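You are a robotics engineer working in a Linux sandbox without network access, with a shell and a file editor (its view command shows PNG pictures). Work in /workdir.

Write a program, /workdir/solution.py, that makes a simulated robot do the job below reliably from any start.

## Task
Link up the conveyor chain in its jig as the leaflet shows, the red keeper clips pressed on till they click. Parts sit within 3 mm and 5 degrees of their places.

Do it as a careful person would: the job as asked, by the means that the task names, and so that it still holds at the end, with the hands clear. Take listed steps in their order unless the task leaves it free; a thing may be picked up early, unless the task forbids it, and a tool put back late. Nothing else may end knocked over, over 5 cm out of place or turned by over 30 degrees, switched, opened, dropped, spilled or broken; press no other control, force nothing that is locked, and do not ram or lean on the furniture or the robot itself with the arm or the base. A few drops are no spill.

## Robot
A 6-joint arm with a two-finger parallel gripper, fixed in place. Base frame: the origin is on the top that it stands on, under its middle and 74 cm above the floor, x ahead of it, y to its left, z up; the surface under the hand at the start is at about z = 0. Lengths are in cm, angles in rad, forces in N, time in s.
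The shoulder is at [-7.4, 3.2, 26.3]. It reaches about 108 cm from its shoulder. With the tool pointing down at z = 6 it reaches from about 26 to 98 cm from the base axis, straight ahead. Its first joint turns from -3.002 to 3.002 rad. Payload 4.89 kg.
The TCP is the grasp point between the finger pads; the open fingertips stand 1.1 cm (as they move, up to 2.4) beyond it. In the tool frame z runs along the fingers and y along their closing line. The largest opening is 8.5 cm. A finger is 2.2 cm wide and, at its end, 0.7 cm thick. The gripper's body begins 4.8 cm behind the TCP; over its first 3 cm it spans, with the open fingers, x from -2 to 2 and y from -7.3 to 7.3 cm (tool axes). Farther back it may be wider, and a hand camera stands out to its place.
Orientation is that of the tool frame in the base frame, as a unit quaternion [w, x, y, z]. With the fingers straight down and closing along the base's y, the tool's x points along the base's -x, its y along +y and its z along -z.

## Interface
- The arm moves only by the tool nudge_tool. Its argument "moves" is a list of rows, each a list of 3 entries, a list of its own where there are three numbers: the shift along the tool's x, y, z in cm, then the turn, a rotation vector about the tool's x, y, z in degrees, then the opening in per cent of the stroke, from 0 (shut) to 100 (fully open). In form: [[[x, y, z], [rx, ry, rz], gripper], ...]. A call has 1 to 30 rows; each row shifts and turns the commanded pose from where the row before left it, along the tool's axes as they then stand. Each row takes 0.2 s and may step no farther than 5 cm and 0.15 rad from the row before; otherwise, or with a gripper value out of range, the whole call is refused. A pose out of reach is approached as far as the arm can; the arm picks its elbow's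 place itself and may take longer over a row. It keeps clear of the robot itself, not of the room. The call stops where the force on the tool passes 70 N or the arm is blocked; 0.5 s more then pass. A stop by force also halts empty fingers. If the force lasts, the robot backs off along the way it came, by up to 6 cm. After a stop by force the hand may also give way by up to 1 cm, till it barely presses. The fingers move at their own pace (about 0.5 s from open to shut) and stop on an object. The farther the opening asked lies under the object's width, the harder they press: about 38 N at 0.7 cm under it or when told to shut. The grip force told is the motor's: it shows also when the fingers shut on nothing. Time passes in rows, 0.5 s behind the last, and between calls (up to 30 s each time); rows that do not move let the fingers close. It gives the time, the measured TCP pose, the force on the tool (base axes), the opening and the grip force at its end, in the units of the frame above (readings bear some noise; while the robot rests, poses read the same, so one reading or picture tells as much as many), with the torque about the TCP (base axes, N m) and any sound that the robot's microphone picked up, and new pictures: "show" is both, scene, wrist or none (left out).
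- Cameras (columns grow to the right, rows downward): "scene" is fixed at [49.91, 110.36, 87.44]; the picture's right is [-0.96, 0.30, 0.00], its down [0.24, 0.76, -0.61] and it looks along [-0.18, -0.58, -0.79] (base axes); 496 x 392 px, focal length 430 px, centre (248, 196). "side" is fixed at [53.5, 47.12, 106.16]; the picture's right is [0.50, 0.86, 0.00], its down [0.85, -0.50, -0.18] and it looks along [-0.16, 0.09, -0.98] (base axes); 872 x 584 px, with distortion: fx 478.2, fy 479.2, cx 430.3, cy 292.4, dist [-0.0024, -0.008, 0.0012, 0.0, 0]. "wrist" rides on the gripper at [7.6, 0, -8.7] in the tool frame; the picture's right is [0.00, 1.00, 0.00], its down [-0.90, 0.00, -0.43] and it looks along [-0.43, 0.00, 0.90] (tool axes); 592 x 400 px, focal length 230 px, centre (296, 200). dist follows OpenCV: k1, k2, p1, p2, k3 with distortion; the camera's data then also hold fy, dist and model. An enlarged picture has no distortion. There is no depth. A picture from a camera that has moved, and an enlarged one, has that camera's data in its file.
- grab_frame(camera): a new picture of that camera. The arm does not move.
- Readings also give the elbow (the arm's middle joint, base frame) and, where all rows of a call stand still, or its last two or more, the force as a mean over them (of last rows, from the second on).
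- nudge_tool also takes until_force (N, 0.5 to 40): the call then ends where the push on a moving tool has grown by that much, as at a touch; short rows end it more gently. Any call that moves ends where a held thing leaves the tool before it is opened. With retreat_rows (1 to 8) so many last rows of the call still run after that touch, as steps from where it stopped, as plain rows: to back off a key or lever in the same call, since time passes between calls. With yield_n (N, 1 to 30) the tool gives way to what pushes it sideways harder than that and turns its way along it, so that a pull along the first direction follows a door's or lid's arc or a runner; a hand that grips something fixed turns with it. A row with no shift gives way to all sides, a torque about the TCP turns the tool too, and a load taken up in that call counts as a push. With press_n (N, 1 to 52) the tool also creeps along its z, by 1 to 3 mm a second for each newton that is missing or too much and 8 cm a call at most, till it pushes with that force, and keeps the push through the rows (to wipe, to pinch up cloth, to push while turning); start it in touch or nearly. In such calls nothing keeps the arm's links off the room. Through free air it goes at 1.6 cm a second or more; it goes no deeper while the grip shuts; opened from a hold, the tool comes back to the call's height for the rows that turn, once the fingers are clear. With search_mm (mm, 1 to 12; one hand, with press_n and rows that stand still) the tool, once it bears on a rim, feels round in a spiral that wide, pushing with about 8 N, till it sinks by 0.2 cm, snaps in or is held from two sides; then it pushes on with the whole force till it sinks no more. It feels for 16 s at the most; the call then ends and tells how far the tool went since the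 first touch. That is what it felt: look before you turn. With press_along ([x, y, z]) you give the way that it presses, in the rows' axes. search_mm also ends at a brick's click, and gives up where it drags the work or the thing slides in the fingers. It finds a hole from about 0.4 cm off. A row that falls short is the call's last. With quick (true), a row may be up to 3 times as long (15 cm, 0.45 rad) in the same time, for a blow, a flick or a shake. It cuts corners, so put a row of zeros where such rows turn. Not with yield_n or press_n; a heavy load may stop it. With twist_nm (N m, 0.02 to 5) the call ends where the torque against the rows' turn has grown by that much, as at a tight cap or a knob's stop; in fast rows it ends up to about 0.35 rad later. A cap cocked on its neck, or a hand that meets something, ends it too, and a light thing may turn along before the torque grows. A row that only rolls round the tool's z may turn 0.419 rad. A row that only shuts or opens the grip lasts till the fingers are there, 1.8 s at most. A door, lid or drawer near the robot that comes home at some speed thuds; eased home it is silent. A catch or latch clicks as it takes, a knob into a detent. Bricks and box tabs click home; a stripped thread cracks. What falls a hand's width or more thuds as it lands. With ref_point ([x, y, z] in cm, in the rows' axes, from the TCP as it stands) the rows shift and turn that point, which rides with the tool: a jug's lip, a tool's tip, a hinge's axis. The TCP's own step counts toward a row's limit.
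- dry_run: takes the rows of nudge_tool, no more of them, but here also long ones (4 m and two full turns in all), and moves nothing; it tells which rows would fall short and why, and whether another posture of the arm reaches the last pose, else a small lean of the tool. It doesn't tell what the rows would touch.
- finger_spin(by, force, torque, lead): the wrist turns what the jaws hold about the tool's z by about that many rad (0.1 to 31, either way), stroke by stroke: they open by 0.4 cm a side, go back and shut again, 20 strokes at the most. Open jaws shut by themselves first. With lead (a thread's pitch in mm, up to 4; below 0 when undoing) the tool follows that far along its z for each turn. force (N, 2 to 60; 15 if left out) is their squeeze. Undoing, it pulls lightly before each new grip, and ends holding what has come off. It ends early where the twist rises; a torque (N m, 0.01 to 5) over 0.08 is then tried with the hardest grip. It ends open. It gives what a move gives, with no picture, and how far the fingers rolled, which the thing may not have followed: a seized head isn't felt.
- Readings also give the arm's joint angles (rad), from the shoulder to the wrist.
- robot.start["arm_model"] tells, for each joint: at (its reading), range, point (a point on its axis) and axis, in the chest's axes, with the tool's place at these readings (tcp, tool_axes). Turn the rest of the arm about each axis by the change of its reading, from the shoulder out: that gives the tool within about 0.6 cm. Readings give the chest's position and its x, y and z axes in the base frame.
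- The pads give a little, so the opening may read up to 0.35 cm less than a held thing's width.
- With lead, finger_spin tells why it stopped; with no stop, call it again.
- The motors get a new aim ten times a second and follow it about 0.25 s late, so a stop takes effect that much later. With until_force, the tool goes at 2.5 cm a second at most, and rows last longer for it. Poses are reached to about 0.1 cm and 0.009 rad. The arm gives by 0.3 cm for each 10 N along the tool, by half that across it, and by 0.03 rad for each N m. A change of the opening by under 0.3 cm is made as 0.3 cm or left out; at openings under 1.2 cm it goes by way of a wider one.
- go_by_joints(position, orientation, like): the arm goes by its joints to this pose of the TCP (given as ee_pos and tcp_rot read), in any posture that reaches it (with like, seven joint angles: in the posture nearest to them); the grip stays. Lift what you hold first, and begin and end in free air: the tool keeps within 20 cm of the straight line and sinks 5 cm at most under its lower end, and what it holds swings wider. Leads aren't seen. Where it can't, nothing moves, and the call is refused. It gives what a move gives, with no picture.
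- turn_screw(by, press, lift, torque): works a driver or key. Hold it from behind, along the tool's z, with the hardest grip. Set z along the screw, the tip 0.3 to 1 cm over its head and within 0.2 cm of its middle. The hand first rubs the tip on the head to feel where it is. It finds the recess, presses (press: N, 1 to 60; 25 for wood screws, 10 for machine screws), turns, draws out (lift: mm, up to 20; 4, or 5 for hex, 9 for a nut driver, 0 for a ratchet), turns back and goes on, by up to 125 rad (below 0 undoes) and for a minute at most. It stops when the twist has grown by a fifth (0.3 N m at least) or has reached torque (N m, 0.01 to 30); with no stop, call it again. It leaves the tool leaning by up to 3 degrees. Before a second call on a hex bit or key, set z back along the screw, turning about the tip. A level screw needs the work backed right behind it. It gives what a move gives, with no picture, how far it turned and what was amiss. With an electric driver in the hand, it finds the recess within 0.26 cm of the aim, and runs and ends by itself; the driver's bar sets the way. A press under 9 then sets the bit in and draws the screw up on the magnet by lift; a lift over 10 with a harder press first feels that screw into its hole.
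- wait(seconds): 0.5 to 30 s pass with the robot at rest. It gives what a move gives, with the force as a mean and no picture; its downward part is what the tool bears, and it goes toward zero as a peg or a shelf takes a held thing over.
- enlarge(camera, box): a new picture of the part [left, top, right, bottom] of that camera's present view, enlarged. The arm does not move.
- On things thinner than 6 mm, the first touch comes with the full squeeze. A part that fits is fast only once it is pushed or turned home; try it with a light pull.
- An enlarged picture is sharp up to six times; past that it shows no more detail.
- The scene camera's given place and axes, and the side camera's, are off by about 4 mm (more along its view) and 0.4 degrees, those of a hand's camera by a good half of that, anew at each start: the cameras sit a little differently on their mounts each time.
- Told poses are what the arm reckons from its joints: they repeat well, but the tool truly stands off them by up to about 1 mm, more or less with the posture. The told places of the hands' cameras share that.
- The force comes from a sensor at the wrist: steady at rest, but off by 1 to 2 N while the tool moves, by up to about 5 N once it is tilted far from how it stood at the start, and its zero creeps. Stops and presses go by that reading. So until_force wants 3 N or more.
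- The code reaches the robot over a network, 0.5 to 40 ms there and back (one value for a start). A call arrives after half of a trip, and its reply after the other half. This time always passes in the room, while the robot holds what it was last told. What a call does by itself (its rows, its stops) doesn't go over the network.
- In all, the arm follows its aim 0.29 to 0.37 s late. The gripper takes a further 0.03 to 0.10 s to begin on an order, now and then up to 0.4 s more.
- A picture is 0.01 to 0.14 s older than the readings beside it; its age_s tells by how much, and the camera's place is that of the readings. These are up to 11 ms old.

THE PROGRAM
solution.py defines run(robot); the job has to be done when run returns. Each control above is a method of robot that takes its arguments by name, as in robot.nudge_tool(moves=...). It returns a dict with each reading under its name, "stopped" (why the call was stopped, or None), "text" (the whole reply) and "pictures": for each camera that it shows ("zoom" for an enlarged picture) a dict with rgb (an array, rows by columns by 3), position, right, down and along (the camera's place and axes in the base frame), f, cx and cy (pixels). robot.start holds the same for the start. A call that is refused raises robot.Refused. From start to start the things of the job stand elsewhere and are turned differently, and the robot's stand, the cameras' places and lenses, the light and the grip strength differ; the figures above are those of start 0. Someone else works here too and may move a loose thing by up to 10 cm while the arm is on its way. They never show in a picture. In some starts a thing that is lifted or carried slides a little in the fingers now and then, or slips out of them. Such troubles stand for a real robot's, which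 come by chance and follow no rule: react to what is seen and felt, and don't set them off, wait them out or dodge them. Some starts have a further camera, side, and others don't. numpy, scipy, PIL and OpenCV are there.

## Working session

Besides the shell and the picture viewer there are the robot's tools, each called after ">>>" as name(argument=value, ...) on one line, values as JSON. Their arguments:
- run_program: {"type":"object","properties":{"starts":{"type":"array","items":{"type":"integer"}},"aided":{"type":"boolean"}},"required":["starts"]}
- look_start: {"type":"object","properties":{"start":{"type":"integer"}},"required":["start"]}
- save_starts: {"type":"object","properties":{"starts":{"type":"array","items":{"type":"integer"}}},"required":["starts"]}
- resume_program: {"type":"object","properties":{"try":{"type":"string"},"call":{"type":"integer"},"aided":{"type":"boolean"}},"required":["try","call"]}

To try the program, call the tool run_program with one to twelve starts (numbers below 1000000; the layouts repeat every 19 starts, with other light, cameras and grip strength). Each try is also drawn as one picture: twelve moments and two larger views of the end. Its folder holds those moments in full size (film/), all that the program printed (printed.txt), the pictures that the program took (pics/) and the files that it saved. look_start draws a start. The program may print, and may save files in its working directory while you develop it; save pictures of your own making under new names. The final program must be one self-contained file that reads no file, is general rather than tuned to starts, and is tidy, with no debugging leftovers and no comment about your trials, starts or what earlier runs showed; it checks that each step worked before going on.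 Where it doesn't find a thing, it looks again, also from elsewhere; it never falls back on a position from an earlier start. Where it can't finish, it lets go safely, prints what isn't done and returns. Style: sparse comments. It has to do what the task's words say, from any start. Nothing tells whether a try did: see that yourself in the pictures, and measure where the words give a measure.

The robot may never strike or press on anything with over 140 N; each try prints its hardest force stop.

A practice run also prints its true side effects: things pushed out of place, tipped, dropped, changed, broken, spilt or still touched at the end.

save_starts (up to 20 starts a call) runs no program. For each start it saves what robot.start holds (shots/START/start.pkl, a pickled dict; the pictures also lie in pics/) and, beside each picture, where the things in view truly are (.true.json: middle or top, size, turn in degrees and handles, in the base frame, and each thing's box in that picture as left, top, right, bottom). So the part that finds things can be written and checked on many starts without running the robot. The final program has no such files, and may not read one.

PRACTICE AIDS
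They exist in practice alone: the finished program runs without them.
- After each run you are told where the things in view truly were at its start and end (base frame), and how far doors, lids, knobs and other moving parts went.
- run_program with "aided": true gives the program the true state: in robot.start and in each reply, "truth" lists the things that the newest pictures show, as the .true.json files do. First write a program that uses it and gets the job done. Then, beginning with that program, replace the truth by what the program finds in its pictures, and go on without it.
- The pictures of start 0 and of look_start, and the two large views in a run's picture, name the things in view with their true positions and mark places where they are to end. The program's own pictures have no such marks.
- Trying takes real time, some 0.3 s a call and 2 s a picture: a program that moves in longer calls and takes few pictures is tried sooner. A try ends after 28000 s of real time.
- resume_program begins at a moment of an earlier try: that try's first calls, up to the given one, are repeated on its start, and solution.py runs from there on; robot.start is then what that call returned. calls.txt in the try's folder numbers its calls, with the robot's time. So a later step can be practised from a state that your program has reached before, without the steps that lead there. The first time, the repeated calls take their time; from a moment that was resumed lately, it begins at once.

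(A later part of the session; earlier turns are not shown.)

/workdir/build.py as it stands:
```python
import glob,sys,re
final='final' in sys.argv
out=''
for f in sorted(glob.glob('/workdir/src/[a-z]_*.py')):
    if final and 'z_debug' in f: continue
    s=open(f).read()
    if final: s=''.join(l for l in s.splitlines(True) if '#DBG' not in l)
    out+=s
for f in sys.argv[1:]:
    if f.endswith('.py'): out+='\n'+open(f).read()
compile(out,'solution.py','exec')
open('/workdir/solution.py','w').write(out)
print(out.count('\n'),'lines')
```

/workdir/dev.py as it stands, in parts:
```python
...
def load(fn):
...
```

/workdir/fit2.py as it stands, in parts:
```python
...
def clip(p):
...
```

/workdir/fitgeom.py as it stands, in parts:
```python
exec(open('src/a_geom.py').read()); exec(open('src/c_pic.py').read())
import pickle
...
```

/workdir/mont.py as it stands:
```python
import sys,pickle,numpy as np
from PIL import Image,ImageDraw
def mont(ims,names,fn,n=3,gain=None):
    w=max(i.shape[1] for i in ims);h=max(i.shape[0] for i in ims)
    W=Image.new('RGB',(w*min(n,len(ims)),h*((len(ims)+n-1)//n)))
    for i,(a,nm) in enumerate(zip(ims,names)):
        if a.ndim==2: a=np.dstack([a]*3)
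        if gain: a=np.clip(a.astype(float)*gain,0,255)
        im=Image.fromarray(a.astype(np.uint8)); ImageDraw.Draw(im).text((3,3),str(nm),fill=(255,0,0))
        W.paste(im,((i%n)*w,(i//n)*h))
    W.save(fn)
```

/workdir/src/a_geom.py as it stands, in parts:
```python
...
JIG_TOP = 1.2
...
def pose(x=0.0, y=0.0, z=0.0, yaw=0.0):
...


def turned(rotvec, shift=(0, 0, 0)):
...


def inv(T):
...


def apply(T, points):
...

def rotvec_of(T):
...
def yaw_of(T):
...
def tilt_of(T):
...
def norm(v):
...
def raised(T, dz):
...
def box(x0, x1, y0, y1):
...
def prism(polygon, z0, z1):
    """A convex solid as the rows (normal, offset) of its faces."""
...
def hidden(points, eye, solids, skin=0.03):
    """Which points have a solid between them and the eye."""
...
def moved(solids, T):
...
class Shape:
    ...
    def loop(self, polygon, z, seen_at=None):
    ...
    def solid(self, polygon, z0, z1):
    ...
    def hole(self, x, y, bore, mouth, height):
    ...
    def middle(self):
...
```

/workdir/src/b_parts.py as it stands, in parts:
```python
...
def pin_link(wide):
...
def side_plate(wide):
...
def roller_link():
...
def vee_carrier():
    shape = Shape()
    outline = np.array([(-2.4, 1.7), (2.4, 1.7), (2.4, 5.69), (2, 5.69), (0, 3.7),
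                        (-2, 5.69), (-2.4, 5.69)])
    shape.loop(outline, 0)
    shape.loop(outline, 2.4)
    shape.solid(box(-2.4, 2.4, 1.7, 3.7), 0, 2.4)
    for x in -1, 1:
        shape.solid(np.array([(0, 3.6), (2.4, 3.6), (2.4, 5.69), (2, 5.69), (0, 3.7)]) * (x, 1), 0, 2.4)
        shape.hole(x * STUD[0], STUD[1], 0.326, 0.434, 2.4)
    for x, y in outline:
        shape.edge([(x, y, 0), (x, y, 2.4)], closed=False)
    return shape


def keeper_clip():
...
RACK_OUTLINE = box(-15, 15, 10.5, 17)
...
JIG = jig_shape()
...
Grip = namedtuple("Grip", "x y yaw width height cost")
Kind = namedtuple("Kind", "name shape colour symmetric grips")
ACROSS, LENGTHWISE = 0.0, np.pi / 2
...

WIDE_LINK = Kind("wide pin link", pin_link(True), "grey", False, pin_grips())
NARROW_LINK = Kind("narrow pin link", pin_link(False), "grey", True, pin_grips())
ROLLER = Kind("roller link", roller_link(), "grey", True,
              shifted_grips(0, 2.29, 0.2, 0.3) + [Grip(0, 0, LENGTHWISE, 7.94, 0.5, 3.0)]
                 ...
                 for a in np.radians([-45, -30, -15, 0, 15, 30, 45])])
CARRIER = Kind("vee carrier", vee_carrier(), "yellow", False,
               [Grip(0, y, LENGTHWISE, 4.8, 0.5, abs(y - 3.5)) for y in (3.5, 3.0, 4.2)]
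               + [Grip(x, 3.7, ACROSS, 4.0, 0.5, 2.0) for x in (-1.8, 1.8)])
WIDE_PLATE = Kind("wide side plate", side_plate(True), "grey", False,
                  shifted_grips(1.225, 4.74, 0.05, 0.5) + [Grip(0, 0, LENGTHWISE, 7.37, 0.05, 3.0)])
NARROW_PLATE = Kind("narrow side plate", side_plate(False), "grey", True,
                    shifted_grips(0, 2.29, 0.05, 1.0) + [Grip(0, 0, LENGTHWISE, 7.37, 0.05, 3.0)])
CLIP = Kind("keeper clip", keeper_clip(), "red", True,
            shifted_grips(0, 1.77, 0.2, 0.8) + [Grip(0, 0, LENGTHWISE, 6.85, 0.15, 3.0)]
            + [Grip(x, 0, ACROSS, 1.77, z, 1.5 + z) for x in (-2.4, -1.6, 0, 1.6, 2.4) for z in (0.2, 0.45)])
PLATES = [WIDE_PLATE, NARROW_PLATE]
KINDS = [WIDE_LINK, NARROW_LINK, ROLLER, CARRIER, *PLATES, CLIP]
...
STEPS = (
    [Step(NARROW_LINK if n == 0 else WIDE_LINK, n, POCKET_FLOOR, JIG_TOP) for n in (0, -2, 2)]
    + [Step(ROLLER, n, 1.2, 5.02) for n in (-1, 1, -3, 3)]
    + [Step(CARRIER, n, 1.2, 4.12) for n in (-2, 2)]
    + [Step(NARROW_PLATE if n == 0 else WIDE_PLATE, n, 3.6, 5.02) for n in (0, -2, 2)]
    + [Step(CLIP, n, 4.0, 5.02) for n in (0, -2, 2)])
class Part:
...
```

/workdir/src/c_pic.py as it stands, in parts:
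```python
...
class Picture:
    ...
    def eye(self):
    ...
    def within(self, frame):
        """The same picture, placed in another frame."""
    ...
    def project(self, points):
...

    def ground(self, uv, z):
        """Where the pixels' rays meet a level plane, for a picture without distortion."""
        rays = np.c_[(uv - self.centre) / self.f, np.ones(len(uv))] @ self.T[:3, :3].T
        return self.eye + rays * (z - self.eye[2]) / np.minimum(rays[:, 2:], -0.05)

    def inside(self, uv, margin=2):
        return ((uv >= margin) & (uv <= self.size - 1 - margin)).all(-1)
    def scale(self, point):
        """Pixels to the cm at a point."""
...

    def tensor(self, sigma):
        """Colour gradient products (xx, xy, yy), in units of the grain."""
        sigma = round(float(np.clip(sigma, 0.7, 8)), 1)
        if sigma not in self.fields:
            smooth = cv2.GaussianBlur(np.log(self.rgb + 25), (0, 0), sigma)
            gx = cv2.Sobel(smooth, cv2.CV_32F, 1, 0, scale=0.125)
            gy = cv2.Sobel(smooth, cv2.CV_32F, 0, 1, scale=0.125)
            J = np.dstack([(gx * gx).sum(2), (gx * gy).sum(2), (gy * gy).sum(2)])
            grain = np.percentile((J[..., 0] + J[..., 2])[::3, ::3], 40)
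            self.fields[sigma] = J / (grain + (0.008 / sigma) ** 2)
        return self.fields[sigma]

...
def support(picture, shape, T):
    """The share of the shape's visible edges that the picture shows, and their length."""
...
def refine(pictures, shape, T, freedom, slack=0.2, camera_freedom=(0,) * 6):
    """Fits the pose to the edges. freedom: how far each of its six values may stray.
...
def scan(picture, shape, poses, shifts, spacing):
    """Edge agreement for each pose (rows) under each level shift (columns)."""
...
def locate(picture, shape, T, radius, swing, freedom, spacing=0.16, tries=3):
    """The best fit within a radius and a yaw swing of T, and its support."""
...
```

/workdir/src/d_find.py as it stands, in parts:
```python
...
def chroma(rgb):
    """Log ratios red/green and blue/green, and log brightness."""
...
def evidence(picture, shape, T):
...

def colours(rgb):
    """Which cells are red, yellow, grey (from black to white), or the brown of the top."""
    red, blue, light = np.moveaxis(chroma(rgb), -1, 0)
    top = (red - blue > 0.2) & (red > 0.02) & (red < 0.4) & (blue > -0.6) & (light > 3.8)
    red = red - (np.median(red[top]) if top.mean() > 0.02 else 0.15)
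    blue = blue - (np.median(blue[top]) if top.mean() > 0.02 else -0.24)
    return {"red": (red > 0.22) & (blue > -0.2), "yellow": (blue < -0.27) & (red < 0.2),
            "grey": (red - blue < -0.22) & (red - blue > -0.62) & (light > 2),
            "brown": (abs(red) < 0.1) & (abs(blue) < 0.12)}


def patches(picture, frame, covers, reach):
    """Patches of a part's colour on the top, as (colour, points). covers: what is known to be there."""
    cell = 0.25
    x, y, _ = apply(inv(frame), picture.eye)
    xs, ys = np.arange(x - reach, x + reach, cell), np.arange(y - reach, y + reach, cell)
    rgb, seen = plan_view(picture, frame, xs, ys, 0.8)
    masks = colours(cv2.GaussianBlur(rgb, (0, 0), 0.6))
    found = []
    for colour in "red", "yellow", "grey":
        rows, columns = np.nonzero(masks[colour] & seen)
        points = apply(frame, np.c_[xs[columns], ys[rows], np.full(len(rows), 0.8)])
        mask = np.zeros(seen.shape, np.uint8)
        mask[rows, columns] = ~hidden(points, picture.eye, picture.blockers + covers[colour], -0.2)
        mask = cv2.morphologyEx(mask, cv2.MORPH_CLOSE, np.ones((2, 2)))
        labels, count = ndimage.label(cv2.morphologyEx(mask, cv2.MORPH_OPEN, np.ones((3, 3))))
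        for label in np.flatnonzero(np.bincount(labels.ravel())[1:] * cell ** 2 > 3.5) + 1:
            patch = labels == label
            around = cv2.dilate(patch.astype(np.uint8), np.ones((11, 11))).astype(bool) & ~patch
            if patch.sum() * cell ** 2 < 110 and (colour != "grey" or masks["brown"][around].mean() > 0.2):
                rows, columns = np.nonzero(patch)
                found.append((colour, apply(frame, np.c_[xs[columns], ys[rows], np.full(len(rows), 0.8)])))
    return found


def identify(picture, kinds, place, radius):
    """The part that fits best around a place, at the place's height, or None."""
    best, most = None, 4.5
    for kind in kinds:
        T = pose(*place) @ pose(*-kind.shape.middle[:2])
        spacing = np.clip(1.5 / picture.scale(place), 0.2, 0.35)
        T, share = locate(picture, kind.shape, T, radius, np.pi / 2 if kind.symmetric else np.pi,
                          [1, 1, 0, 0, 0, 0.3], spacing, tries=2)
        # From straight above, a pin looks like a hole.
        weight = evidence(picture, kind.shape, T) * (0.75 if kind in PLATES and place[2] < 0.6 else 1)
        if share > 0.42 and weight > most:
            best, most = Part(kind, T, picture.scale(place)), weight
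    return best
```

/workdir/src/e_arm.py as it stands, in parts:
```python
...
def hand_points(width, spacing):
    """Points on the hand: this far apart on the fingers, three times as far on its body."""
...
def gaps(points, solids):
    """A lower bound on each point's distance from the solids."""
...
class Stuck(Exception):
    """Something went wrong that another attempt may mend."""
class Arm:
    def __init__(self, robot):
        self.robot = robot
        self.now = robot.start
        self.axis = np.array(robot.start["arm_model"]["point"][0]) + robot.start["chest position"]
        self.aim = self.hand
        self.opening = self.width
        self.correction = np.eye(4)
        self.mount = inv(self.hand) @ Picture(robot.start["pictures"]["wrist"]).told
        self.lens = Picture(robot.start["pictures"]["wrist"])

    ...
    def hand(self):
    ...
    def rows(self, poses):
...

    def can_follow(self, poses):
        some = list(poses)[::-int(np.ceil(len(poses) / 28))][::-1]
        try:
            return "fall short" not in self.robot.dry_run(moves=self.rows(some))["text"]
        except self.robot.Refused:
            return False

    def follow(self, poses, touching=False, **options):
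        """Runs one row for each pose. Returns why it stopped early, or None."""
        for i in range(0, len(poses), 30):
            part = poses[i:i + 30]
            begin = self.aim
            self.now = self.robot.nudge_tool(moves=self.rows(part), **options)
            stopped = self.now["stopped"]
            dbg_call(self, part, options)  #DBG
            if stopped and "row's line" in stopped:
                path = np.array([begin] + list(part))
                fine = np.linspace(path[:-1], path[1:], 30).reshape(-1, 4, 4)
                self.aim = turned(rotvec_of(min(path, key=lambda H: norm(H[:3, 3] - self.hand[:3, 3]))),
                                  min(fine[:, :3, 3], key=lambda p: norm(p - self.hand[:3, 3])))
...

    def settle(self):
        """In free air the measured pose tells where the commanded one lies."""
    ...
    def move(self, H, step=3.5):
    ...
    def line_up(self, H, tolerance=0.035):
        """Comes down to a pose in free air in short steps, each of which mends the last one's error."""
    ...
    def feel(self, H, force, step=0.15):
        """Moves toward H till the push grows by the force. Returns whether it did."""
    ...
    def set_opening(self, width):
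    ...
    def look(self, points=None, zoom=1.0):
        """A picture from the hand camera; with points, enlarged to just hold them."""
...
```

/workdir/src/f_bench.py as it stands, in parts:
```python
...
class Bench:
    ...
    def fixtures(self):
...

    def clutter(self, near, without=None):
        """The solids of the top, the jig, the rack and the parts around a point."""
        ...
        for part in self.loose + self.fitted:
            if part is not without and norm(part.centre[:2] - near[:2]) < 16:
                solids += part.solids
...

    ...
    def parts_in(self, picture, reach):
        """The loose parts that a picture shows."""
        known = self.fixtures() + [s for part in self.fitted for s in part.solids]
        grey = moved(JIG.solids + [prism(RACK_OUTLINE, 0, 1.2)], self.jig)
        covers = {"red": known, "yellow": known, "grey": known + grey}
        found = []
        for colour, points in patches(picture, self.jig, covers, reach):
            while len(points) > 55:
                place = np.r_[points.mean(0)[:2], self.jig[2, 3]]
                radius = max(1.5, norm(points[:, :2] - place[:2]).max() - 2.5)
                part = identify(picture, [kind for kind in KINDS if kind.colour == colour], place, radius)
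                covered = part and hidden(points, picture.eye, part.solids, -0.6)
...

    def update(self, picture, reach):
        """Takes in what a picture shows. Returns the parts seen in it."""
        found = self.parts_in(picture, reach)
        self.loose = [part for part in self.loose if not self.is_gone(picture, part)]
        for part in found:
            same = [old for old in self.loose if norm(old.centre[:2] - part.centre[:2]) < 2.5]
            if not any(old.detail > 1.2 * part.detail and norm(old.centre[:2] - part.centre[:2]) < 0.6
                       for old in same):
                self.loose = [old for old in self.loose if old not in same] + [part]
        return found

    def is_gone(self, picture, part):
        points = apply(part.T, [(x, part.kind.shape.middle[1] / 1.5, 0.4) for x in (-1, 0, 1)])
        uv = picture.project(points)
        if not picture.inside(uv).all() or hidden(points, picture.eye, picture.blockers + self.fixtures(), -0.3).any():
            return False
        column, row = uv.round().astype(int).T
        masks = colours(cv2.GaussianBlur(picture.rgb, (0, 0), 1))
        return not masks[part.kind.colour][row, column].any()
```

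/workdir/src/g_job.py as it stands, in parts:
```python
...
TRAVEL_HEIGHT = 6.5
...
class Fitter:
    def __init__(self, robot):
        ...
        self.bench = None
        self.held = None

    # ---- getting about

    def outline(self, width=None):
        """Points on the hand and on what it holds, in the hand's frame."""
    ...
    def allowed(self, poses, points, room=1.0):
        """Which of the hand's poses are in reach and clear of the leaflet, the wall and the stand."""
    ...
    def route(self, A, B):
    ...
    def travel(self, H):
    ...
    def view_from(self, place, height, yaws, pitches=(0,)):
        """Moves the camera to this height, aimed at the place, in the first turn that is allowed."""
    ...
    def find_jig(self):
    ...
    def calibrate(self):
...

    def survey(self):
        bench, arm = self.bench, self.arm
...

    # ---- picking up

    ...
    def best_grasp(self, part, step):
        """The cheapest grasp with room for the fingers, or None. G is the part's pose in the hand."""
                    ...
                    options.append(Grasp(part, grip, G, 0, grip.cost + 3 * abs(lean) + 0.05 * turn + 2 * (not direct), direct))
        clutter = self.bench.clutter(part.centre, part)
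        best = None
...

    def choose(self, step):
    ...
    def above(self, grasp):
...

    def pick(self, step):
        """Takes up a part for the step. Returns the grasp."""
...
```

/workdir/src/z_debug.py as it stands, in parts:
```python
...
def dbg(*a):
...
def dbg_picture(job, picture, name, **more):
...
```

```bash
cd /workdir && mkdir -p old && cp -r src old/src_a && python - <<'EOF'
import re
def sub(fn,a,b,cnt=1):
    s=open(fn).read(); assert a in s,(fn,a); open(fn,'w').write(s.replace(a,b) if cnt==0 else s.replace(a,b,cnt))
B='src/b_parts.py'
sub(B,'''    shape.loop(outline, 2.4)
    shape.solid(box(-2.4, 2.4, 1.7, 3.7), 0, 2.4)''','''    shape.loop(outline, 2.3)
    shape.solid(box(-2.4, 2.4, 1.7, 3.7), 0, 2.3)''')
sub(B,'* (x, 1), 0, 2.4)','* (x, 1), 0, 2.3)')
sub(B,'0.326, 0.434, 2.4)','0.326, 0.434, 2.3)')
sub(B,'(x, y, 2.4)], closed','(x, y, 2.3)], closed')
sub(B,'Kind = namedtuple("Kind", "name shape colour symmetric grips")','# face: y and z of a plain spot on top of the part.\nKind = namedtuple("Kind", "name shape colour face symmetric grips")')
sub(B,'pin_link(True), "grey", False','pin_link(True), "steel", (0, 0.4), False')
sub(B,'pin_link(False), "grey", True','pin_link(False), "steel", (0, 0.4), True')
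sub(B,'roller_link(), "grey", True','roller_link(), "black", (0, 2.4), True')
sub(B,'vee_carrier(), "yellow", False','vee_carrier(), "yellow", (2.7, 2.3), False')
sub(B,'side_plate(True), "grey", False','side_plate(True), "steel", (0, 0.4), False')
sub(B,'side_plate(False), "grey", True','side_plate(False), "steel", (0, 0.4), True')
sub(B,'keeper_clip(), "red", True','keeper_clip(), "red", (0, 0.9), True')

C='src/c_pic.py'
sub(C,'''    def ground(self, uv, z):
        """Where the pixels' rays meet a level plane, for a picture without distortion."""
        rays = np.c_[(uv - self.centre) / self.f, np.ones(len(uv))] @ self.T[:3, :3].T
        return self.eye + rays * (z - self.eye[2]) / np.minimum(rays[:, 2:], -0.05)

''','')
sub(C,'''    def tensor(self, sigma):''','''    def behind(self, solids):
        """The same picture, with more things that hide what lies behind them."""
        other = copy(self)
        other.blockers = self.blockers + solids
        return other

    def tensor(self, sigma):''')

D='src/d_find.py'
s=open(D).read()
i=s.index('def colours(rgb)'); j=s.index('def patches')
s=s[:i]+'''def colours(rgb):
    """Which cells have which colour, judged against the brown of the top."""
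    logs = chroma(rgb)
    red, blue, light = np.moveaxis(logs, -1, 0)
    top = (red - blue > 0.2) & (red > 0.02) & (red < 0.4) & (blue > -0.6) & (light > 3.8)
    logs = logs - (np.median(logs[top], 0) if top.mean() > 0.02 else (0.15, -0.24, 4.5))
    red, blue, shade = np.moveaxis(logs, -1, 0)
    grey = (red - blue < -0.22) & (red - blue > -0.62) & (light > 2)
    return {"red": (red > 0.22) & (blue > -0.2), "yellow": (blue < -0.27) & (red < 0.2),
            "grey": grey, "steel": grey & (shade > -0.3), "black": grey & (shade < 0.05),
            "brown": (abs(red) < 0.1) & (abs(blue) < 0.12)}


def wrong_colour(picture, part):
    """Whether the part's top is in plain view, and not of its colour."""
    points = apply(part.T, [(x, *part.kind.face) for x in (-0.7, 0, 0.7)])
    uv = picture.project(points)
    if not picture.inside(uv).all() or hidden(points, picture.eye, picture.blockers, -0.3).any():
        return False
    if "colours" not in picture.fields:
        picture.fields["colours"] = colours(cv2.GaussianBlur(picture.rgb, (0, 0), 1))
    column, row = uv.round().astype(int).T
    return not picture.fields["colours"][part.kind.colour][row, column].any()


'''+s[j:]
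i=s.index('def identify')
s=s[:i]+'''def identify(picture, kinds, place, radius):
    """The part that fits best around a place, at the place's height, or None."""
    best, most = None, 4.5
    for kind in kinds:
        T = pose(*place) @ pose(*-kind.shape.middle[:2])
        spacing = np.clip(1.5 / picture.scale(place), 0.2, 0.35)
        T, share = locate(picture, kind.shape, T, radius, np.pi / 2 if kind.symmetric else np.pi,
                          [1, 1, 0, 0, 0, 0.3], spacing, tries=2)
        # From straight above, a pin looks like a hole.
        weight = evidence(picture, kind.shape, T) * (0.75 if kind in PLATES and place[2] < 0.6 else 1)
        part = Part(kind, T, picture.scale(place) * share_in_view(picture, kind.shape, T) ** 3)
        if share > 0.42 and weight > most and not wrong_colour(picture, part):
            best, most = part, weight
    return best


def share_in_view(picture, shape, T):
    points = apply(T, shape.points[::5])
    return (picture.inside(picture.project(points)) & ~hidden(points, picture.eye, picture.blockers)).mean()


def locate_held(picture, shape, G):
    """The part's pose between the pads and its support, from a picture placed in the hand's frame."""
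    tips = np.array([0, 0, G[2, 3] + 1])
    poses = [raised(pose(*tips) @ turned([0, a, 0]) @ pose(*-tips) @ G, dz)
             for a in np.arange(-0.36, 0.37, 0.06) for dz in np.arange(-1.2, 0.5, 0.2)]
    shifts = np.c_[np.arange(-1.2, 1.25, 0.1), np.zeros(25)]
    scores = scan(picture, shape, poses, shifts, 0.16)
    best = refine([picture], shape, G, [0.5, 0.1, 0.2, 0.01, 0.05, 0.04], 0.2)
    most = support(picture, shape, best)[0] + 0.03
    for i in np.argsort(-scores.max(1))[:3]:
        slid = refine([picture], shape, pose(*shifts[scores[i].argmax()]) @ poses[i],
                      [0.5, 0.1, 0.5, 0.01, 0.1, 0.04], 0.12)
        share = support(picture, shape, slid)[0]
        if share > most:
            best, most = slid, share
    return best, support(picture, shape, best)[0]
'''
open(D,'w').write(s)

F='src/f_bench.py'
s=open(F).read()
s=s.replace("[kind for kind in KINDS if kind.colour == colour]","kinds")
s=s.replace('''            while len(points) > 55:
''','''            kinds = [kind for kind in KINDS if kind.colour in (("steel", "black") if colour == "grey" else (colour,))]
            while len(points) > 55:
''')
i=s.index('    def update(')
s=s[:i]+'''    def update(self, picture, reach):
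        """Takes in what a picture shows. Returns the parts seen in it."""
        picture = picture.behind(self.fixtures() + [s for part in self.fitted for s in part.solids])
        found = self.parts_in(picture, reach)
        self.loose = [part for part in self.loose if not wrong_colour(picture, part)]
        for part in found:
            if not any(old.detail > 1.2 * part.detail and norm(old.centre[:2] - part.centre[:2]) < 1.5
                       for old in self.loose):
                self.forget(part)
                self.loose.append(part)
        return found

    def forget(self, part):
        self.loose = [old for old in self.loose if norm(old.centre[:2] - part.centre[:2]) > 2.2]

    def seated(self, picture, step):
        """Whether the picture shows the step's part in its seat."""
        shape, seat = step.kind.shape, self.seat(step)
        others = [s for part in self.fitted if norm(part.T[:3, 3] - seat[:3, 3]) > 0.1 for s in part.solids]
        picture = picture.behind(others + moved(JIG.solids, self.jig) * (step.seat >= JIG_TOP))
        T = refine([picture], shape, seat, [0.3, 0.3, 0.3, 0.05, 0.05, 0.05], 0.2)
        off = inv(seat) @ T
        dbg("  seated?", step.kind.name, off[:3, 3], np.degrees(rotvec_of(off)), support(picture, shape, T))  #DBG
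        return support(picture, shape, T)[0] > 0.45 and norm(off[:3, 3]) < 0.28 and norm(rotvec_of(off)) < 0.07
'''
s=s.replace('''        known = self.fixtures() + [s for part in self.fitted for s in part.solids]
        grey = moved(JIG.solids + [prism(RACK_OUTLINE, 0, 1.2)], self.jig)
        covers = {"red": known, "yellow": known, "grey": known + grey}
''','''        covers = {"red": [], "yellow": [], "grey": moved(JIG.solids + [prism(RACK_OUTLINE, 0, 1.2)], self.jig)}
''')
s=s.replace('''            if part is not without and norm(part.centre[:2] - near[:2]) < 16:''','''            if inner <= norm(part.centre[:2] - near[:2]) < 16:''').replace("def clutter(self, near, without=None):","def clutter(self, near, inner=0.0):")
open(F,'w').write(s)

E='src/e_arm.py'
sub(E,'''    def can_follow(self, poses):
        some = list(poses)[::-int(np.ceil(len(poses) / 28))][::-1]
        try:
            return "fall short" not in self.robot.dry_run(moves=self.rows(some))["text"]
        except self.robot.Refused:
            return False

''','')
sub(E,'''            stopped = self.now["stopped"]
''','''            stopped = self.now["stopped"]
            self.heard += str(self.now.get("heard", ""))
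''')
sub(E,'''        self.correction = np.eye(4)
''','''        self.heard = ""
        self.correction = np.eye(4)
''')
EOF
grep -n "text\|stopped" runs/014_start12/calls.txt | head -5; head -c 1500 runs/014_start12/calls.txt; grep -o "stopped in row [0-9]*: .*" -h runs/*/printed.txt | sed 's/row [0-9]*//' | cut -c1-110 | sort | uniq -c | sort -rn | head -20
```

```text
1 3.3 s nudge_tool
2 8.5 s nudge_tool
3 8.5 s enlarge
4 11.4 s nudge_tool
5 11.4 s enlarge
6 14.4 s nudge_tool
7 14.4 s enlarge
8 17.9 s nudge_tool
9 17.9 s enlarge
10 20.9 s nudge_tool
11 20.9 s enlarge
12 23.6 s nudge_tool
13 23.6 s enlarge
14 31.2 s nudge_tool
15 34.0 s nudge_tool
16 34.0 s enlarge
17 40.7 s nudge_tool
18 40.7 s enlarge
19 49.7 s nudge_tool
20 49.7 s enlarge
21 58.6 s nudge_tool
22 58.6 s enlarge
23 64.6 s nudge_tool
24 64.6 s enlarge
25 69.2 s nudge_tool
26 69.2 s enlarge
27 82.2 s nudge_tool
28 82.2 s enlarge
29 84.7 s nudge_tool
30 89.3 s nudge_tool
31 91.4 s nudge_tool
32 92.8 s nudge_tool
33 94.6 s nudge_tool
34 97.5 s nudge_tool
35 99.5 s nudge_tool
36 99.5 s enlarge
37 100.6 s nudge_tool
38 101.6 s nudge_tool
39 103.2 s nudge_tool
40 110.7 s nudge_tool
41 111.9 s nudge_tool
42 111.9 s enlarge
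43 113.0 s nudge_tool
44 114.1 s nudge_tool
45 115.8 s nudge_tool
46 122.7 s nudge_tool
47 124.1 s nudge_tool
48 124.1 s enlarge
49 125.2 s nudge_tool
50 126.2 s nudge_tool
51 128.3 s nudge_tool
52 129.7 s nudge_tool
53 131.3 s nudge_tool
54 131.3 s enlarge
55 133.8 s nudge_tool
56 133.8 s enlarge
57 135.8 s nudge_tool
58 140.4 s nudge_tool
59 142.4 s nudge_tool
60 143.9 s nudge_tool
61 145.7 s nudge_tool
62 150.7 s nudge_tool
63 152.7 s nudge_tool
64 152.7 s enlarge
65 153.9 s nudge_tool
66 154.9 s nudge_tool
67 155.9 s nudge_tool
68 157.3 s nudge_tool
69 166.9 s nudge_tool
70 168.4 s nudge_tool
71 168.4 s enlarge
72 169.5 s nudge_tool
73 170.6 s nudge_tool
74     57 stopped in : the force on the tool changed by as much as was aske {}
     47 stopped in : the force on the tool changed by as much as was ask {}
     28 stopped in : it sank and bears again, or is held from two sides; the commanded pose is now the measured one']
     28 stopped in : it sank and bears again, or is held from two sides;  {}
     25 stopped in : the force on the tool changed by as much as was asked; the commanded pose now lies on the row's l
      5 stopped in : the force on the tool changed by as much as was ask {'heard': 'snap'}
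      1 stopped in : the arm was blocked (hand on something outside); the commanded pose is now the measured one
```

```bash
cd /workdir && python - <<'EOF'
G='src/g_job.py'
s=open(G).read()
s=s.replace("clutter = self.bench.clutter(part.centre, part)","clutter = self.bench.clutter(part.centre, 1.0)")
s=s.replace('''        self.held = None

    # ---- getting about''','''        self.held = None
        self.held_width = 0.0

    # ---- getting about''')
i=s.index('    def survey(self):'); j=s.index('    # ---- picking up')
s=s[:i]+'''    def look_over(self, place, height):
        """Takes in the loose parts around a place on the top."""
        arm = self.arm
        d = place[:2] - arm.axis[:2]
        place = np.r_[arm.axis[:2] + d * np.clip(norm(d), 30, 88) / norm(d), 0]
        bearing = arm.bearing(place) + (np.pi if norm(d) < 45 else 0)
        if self.view_from(place, height, bearing + np.array([0, 0.6, -0.6, 1.2, -1.2, 1.8, -1.8]), (0, -0.2, 0.2)):
            picture = arm.look()
            dbg_picture(self, picture, "survey")  #DBG
            self.bench.update(picture, 1.1 * height)

    def survey(self):
        for x, y in (-24, 14), (-24, -18), (2, -18), (28, -18), (28, 14), (2, 10):
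            self.look_over(apply(self.bench.jig, (x, y, 0)), 38)
        dbg("survey", len(self.bench.loose), [(p.kind.name, p.centre[:2].round(1).tolist()) for p in self.bench.loose])  #DBG

    def hunt(self, step, near):
        """Looks for the step's part from lower down, spreading out from a place. Returns a grasp."""
        bench = self.bench
        for part in bench.loose:
            part.detail = 0.0
        places = [apply(bench.jig, (x, y, 0)) for x in range(-40, 41, 20) for y in (-32, -16, 0, 16)]
        for place in [near] + sorted(places, key=lambda place: norm(place - near)):
            self.look_over(place, 27)
            grasp = self.choose(step)
            if grasp:
                return grasp
        raise Stuck(f"no {step.kind.name} found that can be picked up")

'''+s[j:]
i=s.index('    def pick(self, step):')
s=s[:i]+'''    def approach(self, step):
        """Brings the open hand over a part for the step, seen afresh from there. Returns the grasp."""
        arm, bench = self.arm, self.bench
        for _ in range(6):
            grasp = self.choose(step) or self.hunt(step, arm.aim[:3, 3] * (1, 1, 0))
            arm.opening = grasp.opening
            self.travel(self.above(grasp))
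            picture = arm.look()
            dbg_picture(self, picture, "pick")  #DBG
            bench.forget(grasp.part)
            for part in bench.update(picture, 16):
                if part.kind is step.kind and norm(part.centre - grasp.part.centre) < 1.5:
                    grasp = self.best_grasp(part, step)
                    if grasp and norm(rotvec_of(self.above(grasp) @ inv(arm.aim))) < 0.3:
                        return grasp
                    break
            else: dbg("NOT WHERE IT WAS", step.kind.name, grasp.part.centre)  #DBG
        raise Stuck(f"no steady look at a {step.kind.name}")

    def pick(self, grasp):
        arm, part = self.arm, grasp.part
        dbg("pick", part.kind.name, part.centre, np.degrees(yaw_of(part.T)), np.array(grasp.grip), "cost", grasp.cost, "open", grasp.opening, "direct", grasp.direct, "lean", np.degrees(tilt_of(grasp.G)))  #DBG
        H = part.T @ inv(grasp.G)
        arm.opening = grasp.opening
        arm.move(self.above(grasp))
        if not arm.feel(raised(H, 0.6), 5, 0.3):
            arm.settle()
            # A thin plate is only caught with the fingertips resting on what it lies on.
            arm.feel(raised(H, -0.25 if part.kind in PLATES else 0), 3.5, 0.1)
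        if arm.hand[2, 3] > H[2, 3] + 0.25:
            raise Stuck("the fingers met something on the way down")
        arm.set_opening(max(grasp.grip.width - 1.0, 0))
        dbg("  gripped", arm.width, arm.now["grasp_force"], "off", (inv(H) @ arm.hand)[:3, 3], arm.now["wrist_force"])  #DBG
        if not -0.4 < arm.width - grasp.grip.width < 0.25:
            arm.set_opening(grasp.opening)
            raise Stuck("the grip missed")
        self.bench.forget(part)
        self.held, self.held_width = Part(part.kind, grasp.G), arm.width
        arm.move(self.above(grasp), 1.5)
        self.check_hold()

    def check_hold(self):
        if self.arm.width < self.held_width - 0.4:
            raise Stuck(f"the {self.held.kind.name} left the fingers")

    def rise(self):
        lowest = apply(self.arm.aim, self.outline())[:, 2].min()
        self.arm.move(raised(self.arm.aim, max(TRAVEL_HEIGHT - lowest, 0.5)), 1.5)

    def let_go(self, spare=0.9):
        self.arm.set_opening(self.held_width + spare)
        self.held = None
        self.rise()

    def look_at_held(self, also=()):
        """Measures how the part lies in the hand. Returns the picture, which holds these points too."""
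        arm, kind = self.arm, self.held.kind
        self.check_hold()
        corners = apply(arm.hand @ self.held.T, kind.shape.corners)
        picture = arm.look(np.vstack([corners - 1, corners + 1, *also]))
        dbg_picture(self, picture, "sight")  #DBG
        G, share = locate_held(picture.within(arm.hand), kind.shape, self.held.T)
        dbg("  SLID" if norm(G[:3, 3] - self.held.T[:3, 3]) > 0.25 or norm(rotvec_of(G @ inv(self.held.T))) > 0.03 else "  in hand", G[:3, 3] - self.held.T[:3, 3], np.degrees(rotvec_of(G @ inv(self.held.T))), "share", share)  #DBG
        self.held = Part(kind, G)
        return picture.behind(moved(self.held.solids, arm.hand))

    def park(self):
        """Sets the held part down on a free spot where an upright hand can take it well."""
        arm, bench = self.arm, self.bench
        spots = [apply(bench.jig, (x, y, 0)) for x in range(-30, 31, 3) for y in range(-30, -9, 3)]
        spots = [spot for spot in spots if 42 < norm(spot[:2] - arm.axis[:2]) < 78]

        def cost(spot):
            room = min([14] + [norm(part.centre[:2] - spot[:2]) for part in bench.loose])
            return 0.1 * norm(spot - arm.aim[:3, 3]) - room + 0.1 * norm(spot - bench.jig[:3, 3])

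        now = arm.aim @ self.held.T
        for spot in sorted(spots, key=cost)[:20]:
            for turn in 0, 0.8, -0.8, 1.6, -1.6, 2.4, -2.4, np.pi:
                yaw = yaw_of(now) + arm.bearing(spot) - arm.bearing(now[:3, 3]) + turn
                T = pose(*spot, yaw) @ pose(*-self.held.kind.shape.middle[:2])
                H = T @ inv(self.held.T)
                over = raised(H, TRAVEL_HEIGHT)
                if (self.allowed([H, over], self.outline()).all() and self.route(arm.aim, over)
                        and gaps(apply(H, hand_points(8.5, 1.2)), bench.clutter(spot)[1:]).min() > 0.5):
                    self.travel(over)
                    self.look_at_held()
                    H = T @ inv(self.held.T)
                    arm.move(raised(H, 3))
                    arm.feel(raised(H, -0.5), 4, 0.25)
                    dbg("  parked", T[:3, 3], "dz", arm.hand[2, 3] - H[2, 3])  #DBG
                    bench.loose.append(Part(self.held.kind, T))
                    return self.let_go(1.4)
        raise Stuck("no free spot")

    # ---- fitting

    def sight(self, seat):
        """Measures the held part and the work around its seat in one picture. Returns the hand's pose at the seat."""
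        bench = self.bench
        around = apply(seat, np.c_[box(-7, 7, -3.5, 4.5), np.full(4, JIG_TOP - seat[2, 3])])
        picture = self.look_at_held([around]).within(bench.jig)
        assembly = bench.assembly(seat[:3, 3])
        error = refine([picture], assembly, np.eye(4), [0.1, 0.1, 0, 0, 0, 0], 0.1)
        dbg("  jig error", error[:3, 3], "share", support(picture, assembly, error)[0])  #DBG
        return bench.jig @ error @ inv(bench.jig) @ seat @ inv(self.held.T)

    def insert(self, H, rise):
        """Lowers the hand to H, feeling round where the part bears too early. Returns whether it got there."""
        arm = self.arm
        arm.line_up(raised(H, rise + 0.3))
        dbg("  lined up", (inv(H) @ arm.hand)[:3, 3])  #DBG
        for _ in range(2):
            arm.feel(raised(arm.aim, H[2, 3] - arm.aim[2, 3] - 0.35), 5)
            dbg("  down", (inv(H) @ arm.hand)[:3, 3], arm.now["wrist_force"])  #DBG
            if arm.hand[2, 3] - H[2, 3] > 0.25:
                arm.follow([arm.aim] * 3, press_n=8, search_mm=3)
                dbg("  search", (inv(H) @ arm.hand)[:3, 3], arm.now["wrist_force"])  #DBG
            self.check_hold()
            if arm.hand[2, 3] - H[2, 3] < 0.25:
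                return True
        return False

    def fit(self, step):
        arm, bench = self.arm, self.bench
        seats = self.seats(step, self.held.T)
        if not seats:
            raise Stuck("the seat is out of reach in this grip")
        seat, rise = seats[0], step.entry - step.seat
        self.travel(raised(seat, TRAVEL_HEIGHT - step.seat) @ inv(self.held.T))
        arm.heard = ""
        for _ in range(4):
            arm.move(raised(seat, rise + 1.2) @ inv(self.held.T), 1.0)
            if self.insert(self.sight(seat), rise):
                break
            dbg("  RETRY")  #DBG
            arm.move(raised(arm.aim, 0.5), 0.5)
        else:
            raise Stuck(f"the {step.kind.name} won't go in")
        if step.kind is CLIP and "snap" not in arm.heard:
            arm.feel(raised(arm.aim, -1.5), 28, 0.1)
        self.let_go()
        if not self.shows_seated(step):
            raise Stuck(f"the {step.kind.name} is not in its seat")
        bench.fitted.append(Part(step.kind, bench.seat(step)))

    def shows_seated(self, step):
        seat = self.bench.seat(step)
        corners = apply(seat, step.kind.shape.corners)
        picture = self.arm.look(corners, 0.7)
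        dbg_picture(self, picture, "check", pitches=step.pitches)  #DBG
        if self.bench.seated(picture, step):
            return True
        for turn in 0, np.pi:
            yaws = yaw_of(seat) + turn + np.array([1.2, 1.9, 0.6, 2.5])
            if self.view_from(corners.mean(0), 19, yaws):
                picture = self.arm.look(corners, 0.7)
                dbg_picture(self, picture, "check", pitches=step.pitches)  #DBG
                if self.bench.seated(picture, step):
                    return True
        return False

    def recover(self):
        """Gets the hand up and empty, and looks what lies around it."""
        arm = self.arm
        if self.held and arm.width < self.held_width - 0.4:
            self.held = None
        self.rise()
        if self.held:
            self.park()
        else:
            self.look_over(arm.aim[:3, 3], 24)

    def carry_out(self, step):
        troubled = False
        for _ in range(8):
            try:
                if troubled:
                    self.recover()
                troubled = False
                grasp = self.approach(step)
                self.pick(grasp)
                if grasp.direct:
                    return self.fit(step)
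                self.park()
            except Stuck as trouble:
                print(f"TROUBLE {step.kind.name}: {trouble}")
                dbg(self.arm.now["text"]); self.robot.grab_frame(camera="scene"); dbg_picture(self, self.arm.look(), "trouble")  #DBG
                if "can be picked" in str(trouble): raise  #DBG
                troubled = True
        raise Stuck("too many attempts")

    def work(self):
        self.find_jig()
        self.arm.set_opening(0)
        self.calibrate()
        self.survey()
        for step in STEPS:
            dbg("=====", step.kind.name, step.pitches)  #DBG
            self.carry_out(step)
            if step.kind is CLIP: dbg("  heard", self.arm.heard or "NOTHING")  #DBG
        self.arm.move(raised(self.arm.aim, 8))
        print("ALL DONE")


def run(robot):
    Fitter(robot).work()
'''
open(G,'w').write(s)
EOF
python build.py && cat > t16.py <<'EOF'
exec(open('dev.py').read())
for f in sorted(glob.glob('runs/011_start4/p*sight.pkl')):
    p,b,d=load(f); k,G=d['held']; t=time.time()
    G2,sh=locate_held(p.within(d['hand']),KINDS[k].shape,G)
    t=time.time()-t
    # pretend it slid
    out=[]
    for dx,dz,a in (.5,.3,0),(-.4,.5,.15),(0,0,-.2):
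        G0=pose(dx,0,dz)@turned([0,a,0])@G
        G3,s3=locate_held(p.within(d['hand']),KINDS[k].shape,G0); out.append((round(float(norm(G3[:3,3]-G2[:3,3])),2),round(float(np.degrees(norm(rotvec_of(G3@inv(G2))))),1)))
    print(KINDS[k].name[:12],(G2-G)[:3,3],round(sh,2),round(t,1),out)
EOF
python t16.py
```

```text
1412 lines
narrow pin l [-0.001  0.    -0.026] 0.57 0.3 [(0.0, 0.0), (0.0, 0.0), (0.0, 0.0)]
wide pin lin [-0.036  0.029  0.068] 0.54 0.4 [(0.0, 0.0), (0.0, 0.0), (0.0, 0.0)]
wide pin lin [0.037 0.038 0.032] 0.64 0.3 [(0.0, 0.0), (0.0, 0.0), (0.0, 0.0)]
roller link [-0.048 -0.06  -0.082] 0.52 0.3 [(0.01, 0.1), (0.04, 0.3), (0.01, 0.1)]
roller link [-0.038 -0.044  0.121] 0.53 0.3 [(0.0, 0.0), (0.0, 0.0), (0.0, 0.0)]
roller link [-0.005 -0.011  0.175] 0.55 0.4 [(0.01, 0.0), (0.01, 0.0), (0.01, 0.0)]
roller link [-0.035 -0.03   0.168] 0.54 0.4 [(0.0, 0.0), (0.0, 0.0), (0.0, 0.0)]
vee carrier [-0.064  0.017 -0.205] 0.63 0.3 [(0.01, 0.1), (0.01, 0.2), (0.01, 0.1)]
vee carrier [-0.119  0.009  0.219] 0.7 0.3 [(0.01, 0.1), (0.04, 0.3), (0.01, 0.1)]
narrow side  [ 0.076 -0.03   0.09 ] 0.58 0.3 [(0.01, 0.1), (0.0, 0.0), (0.01, 0.0)]
wide side pl [-0.074 -0.036 -0.003] 0.56 0.3 [(0.0, 0.0), (0.03, 0.3), (0.0, 0.0)]
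wide side pl [-0.018 -0.015  0.082] 0.56 0.3 [(0.0, 0.0), (0.03, 0.4), (0.0, 0.0)]
keeper clip [-0.094 -0.034  0.01 ] 0.6 0.2 [(0.0, 0.0), (0.01, 0.0), (0.0, 0.0)]
keeper clip [ 0.057 -0.045  0.123] 0.58 0.2 [(0.01, 0.1), (0.01, 0.0), (0.01, 0.0)]
keeper clip [ 0.037 -0.031  0.111] 0.6 0.2 [(0.0, 0.0), (0.01, 0.0), (0.01, 0.0)]
```

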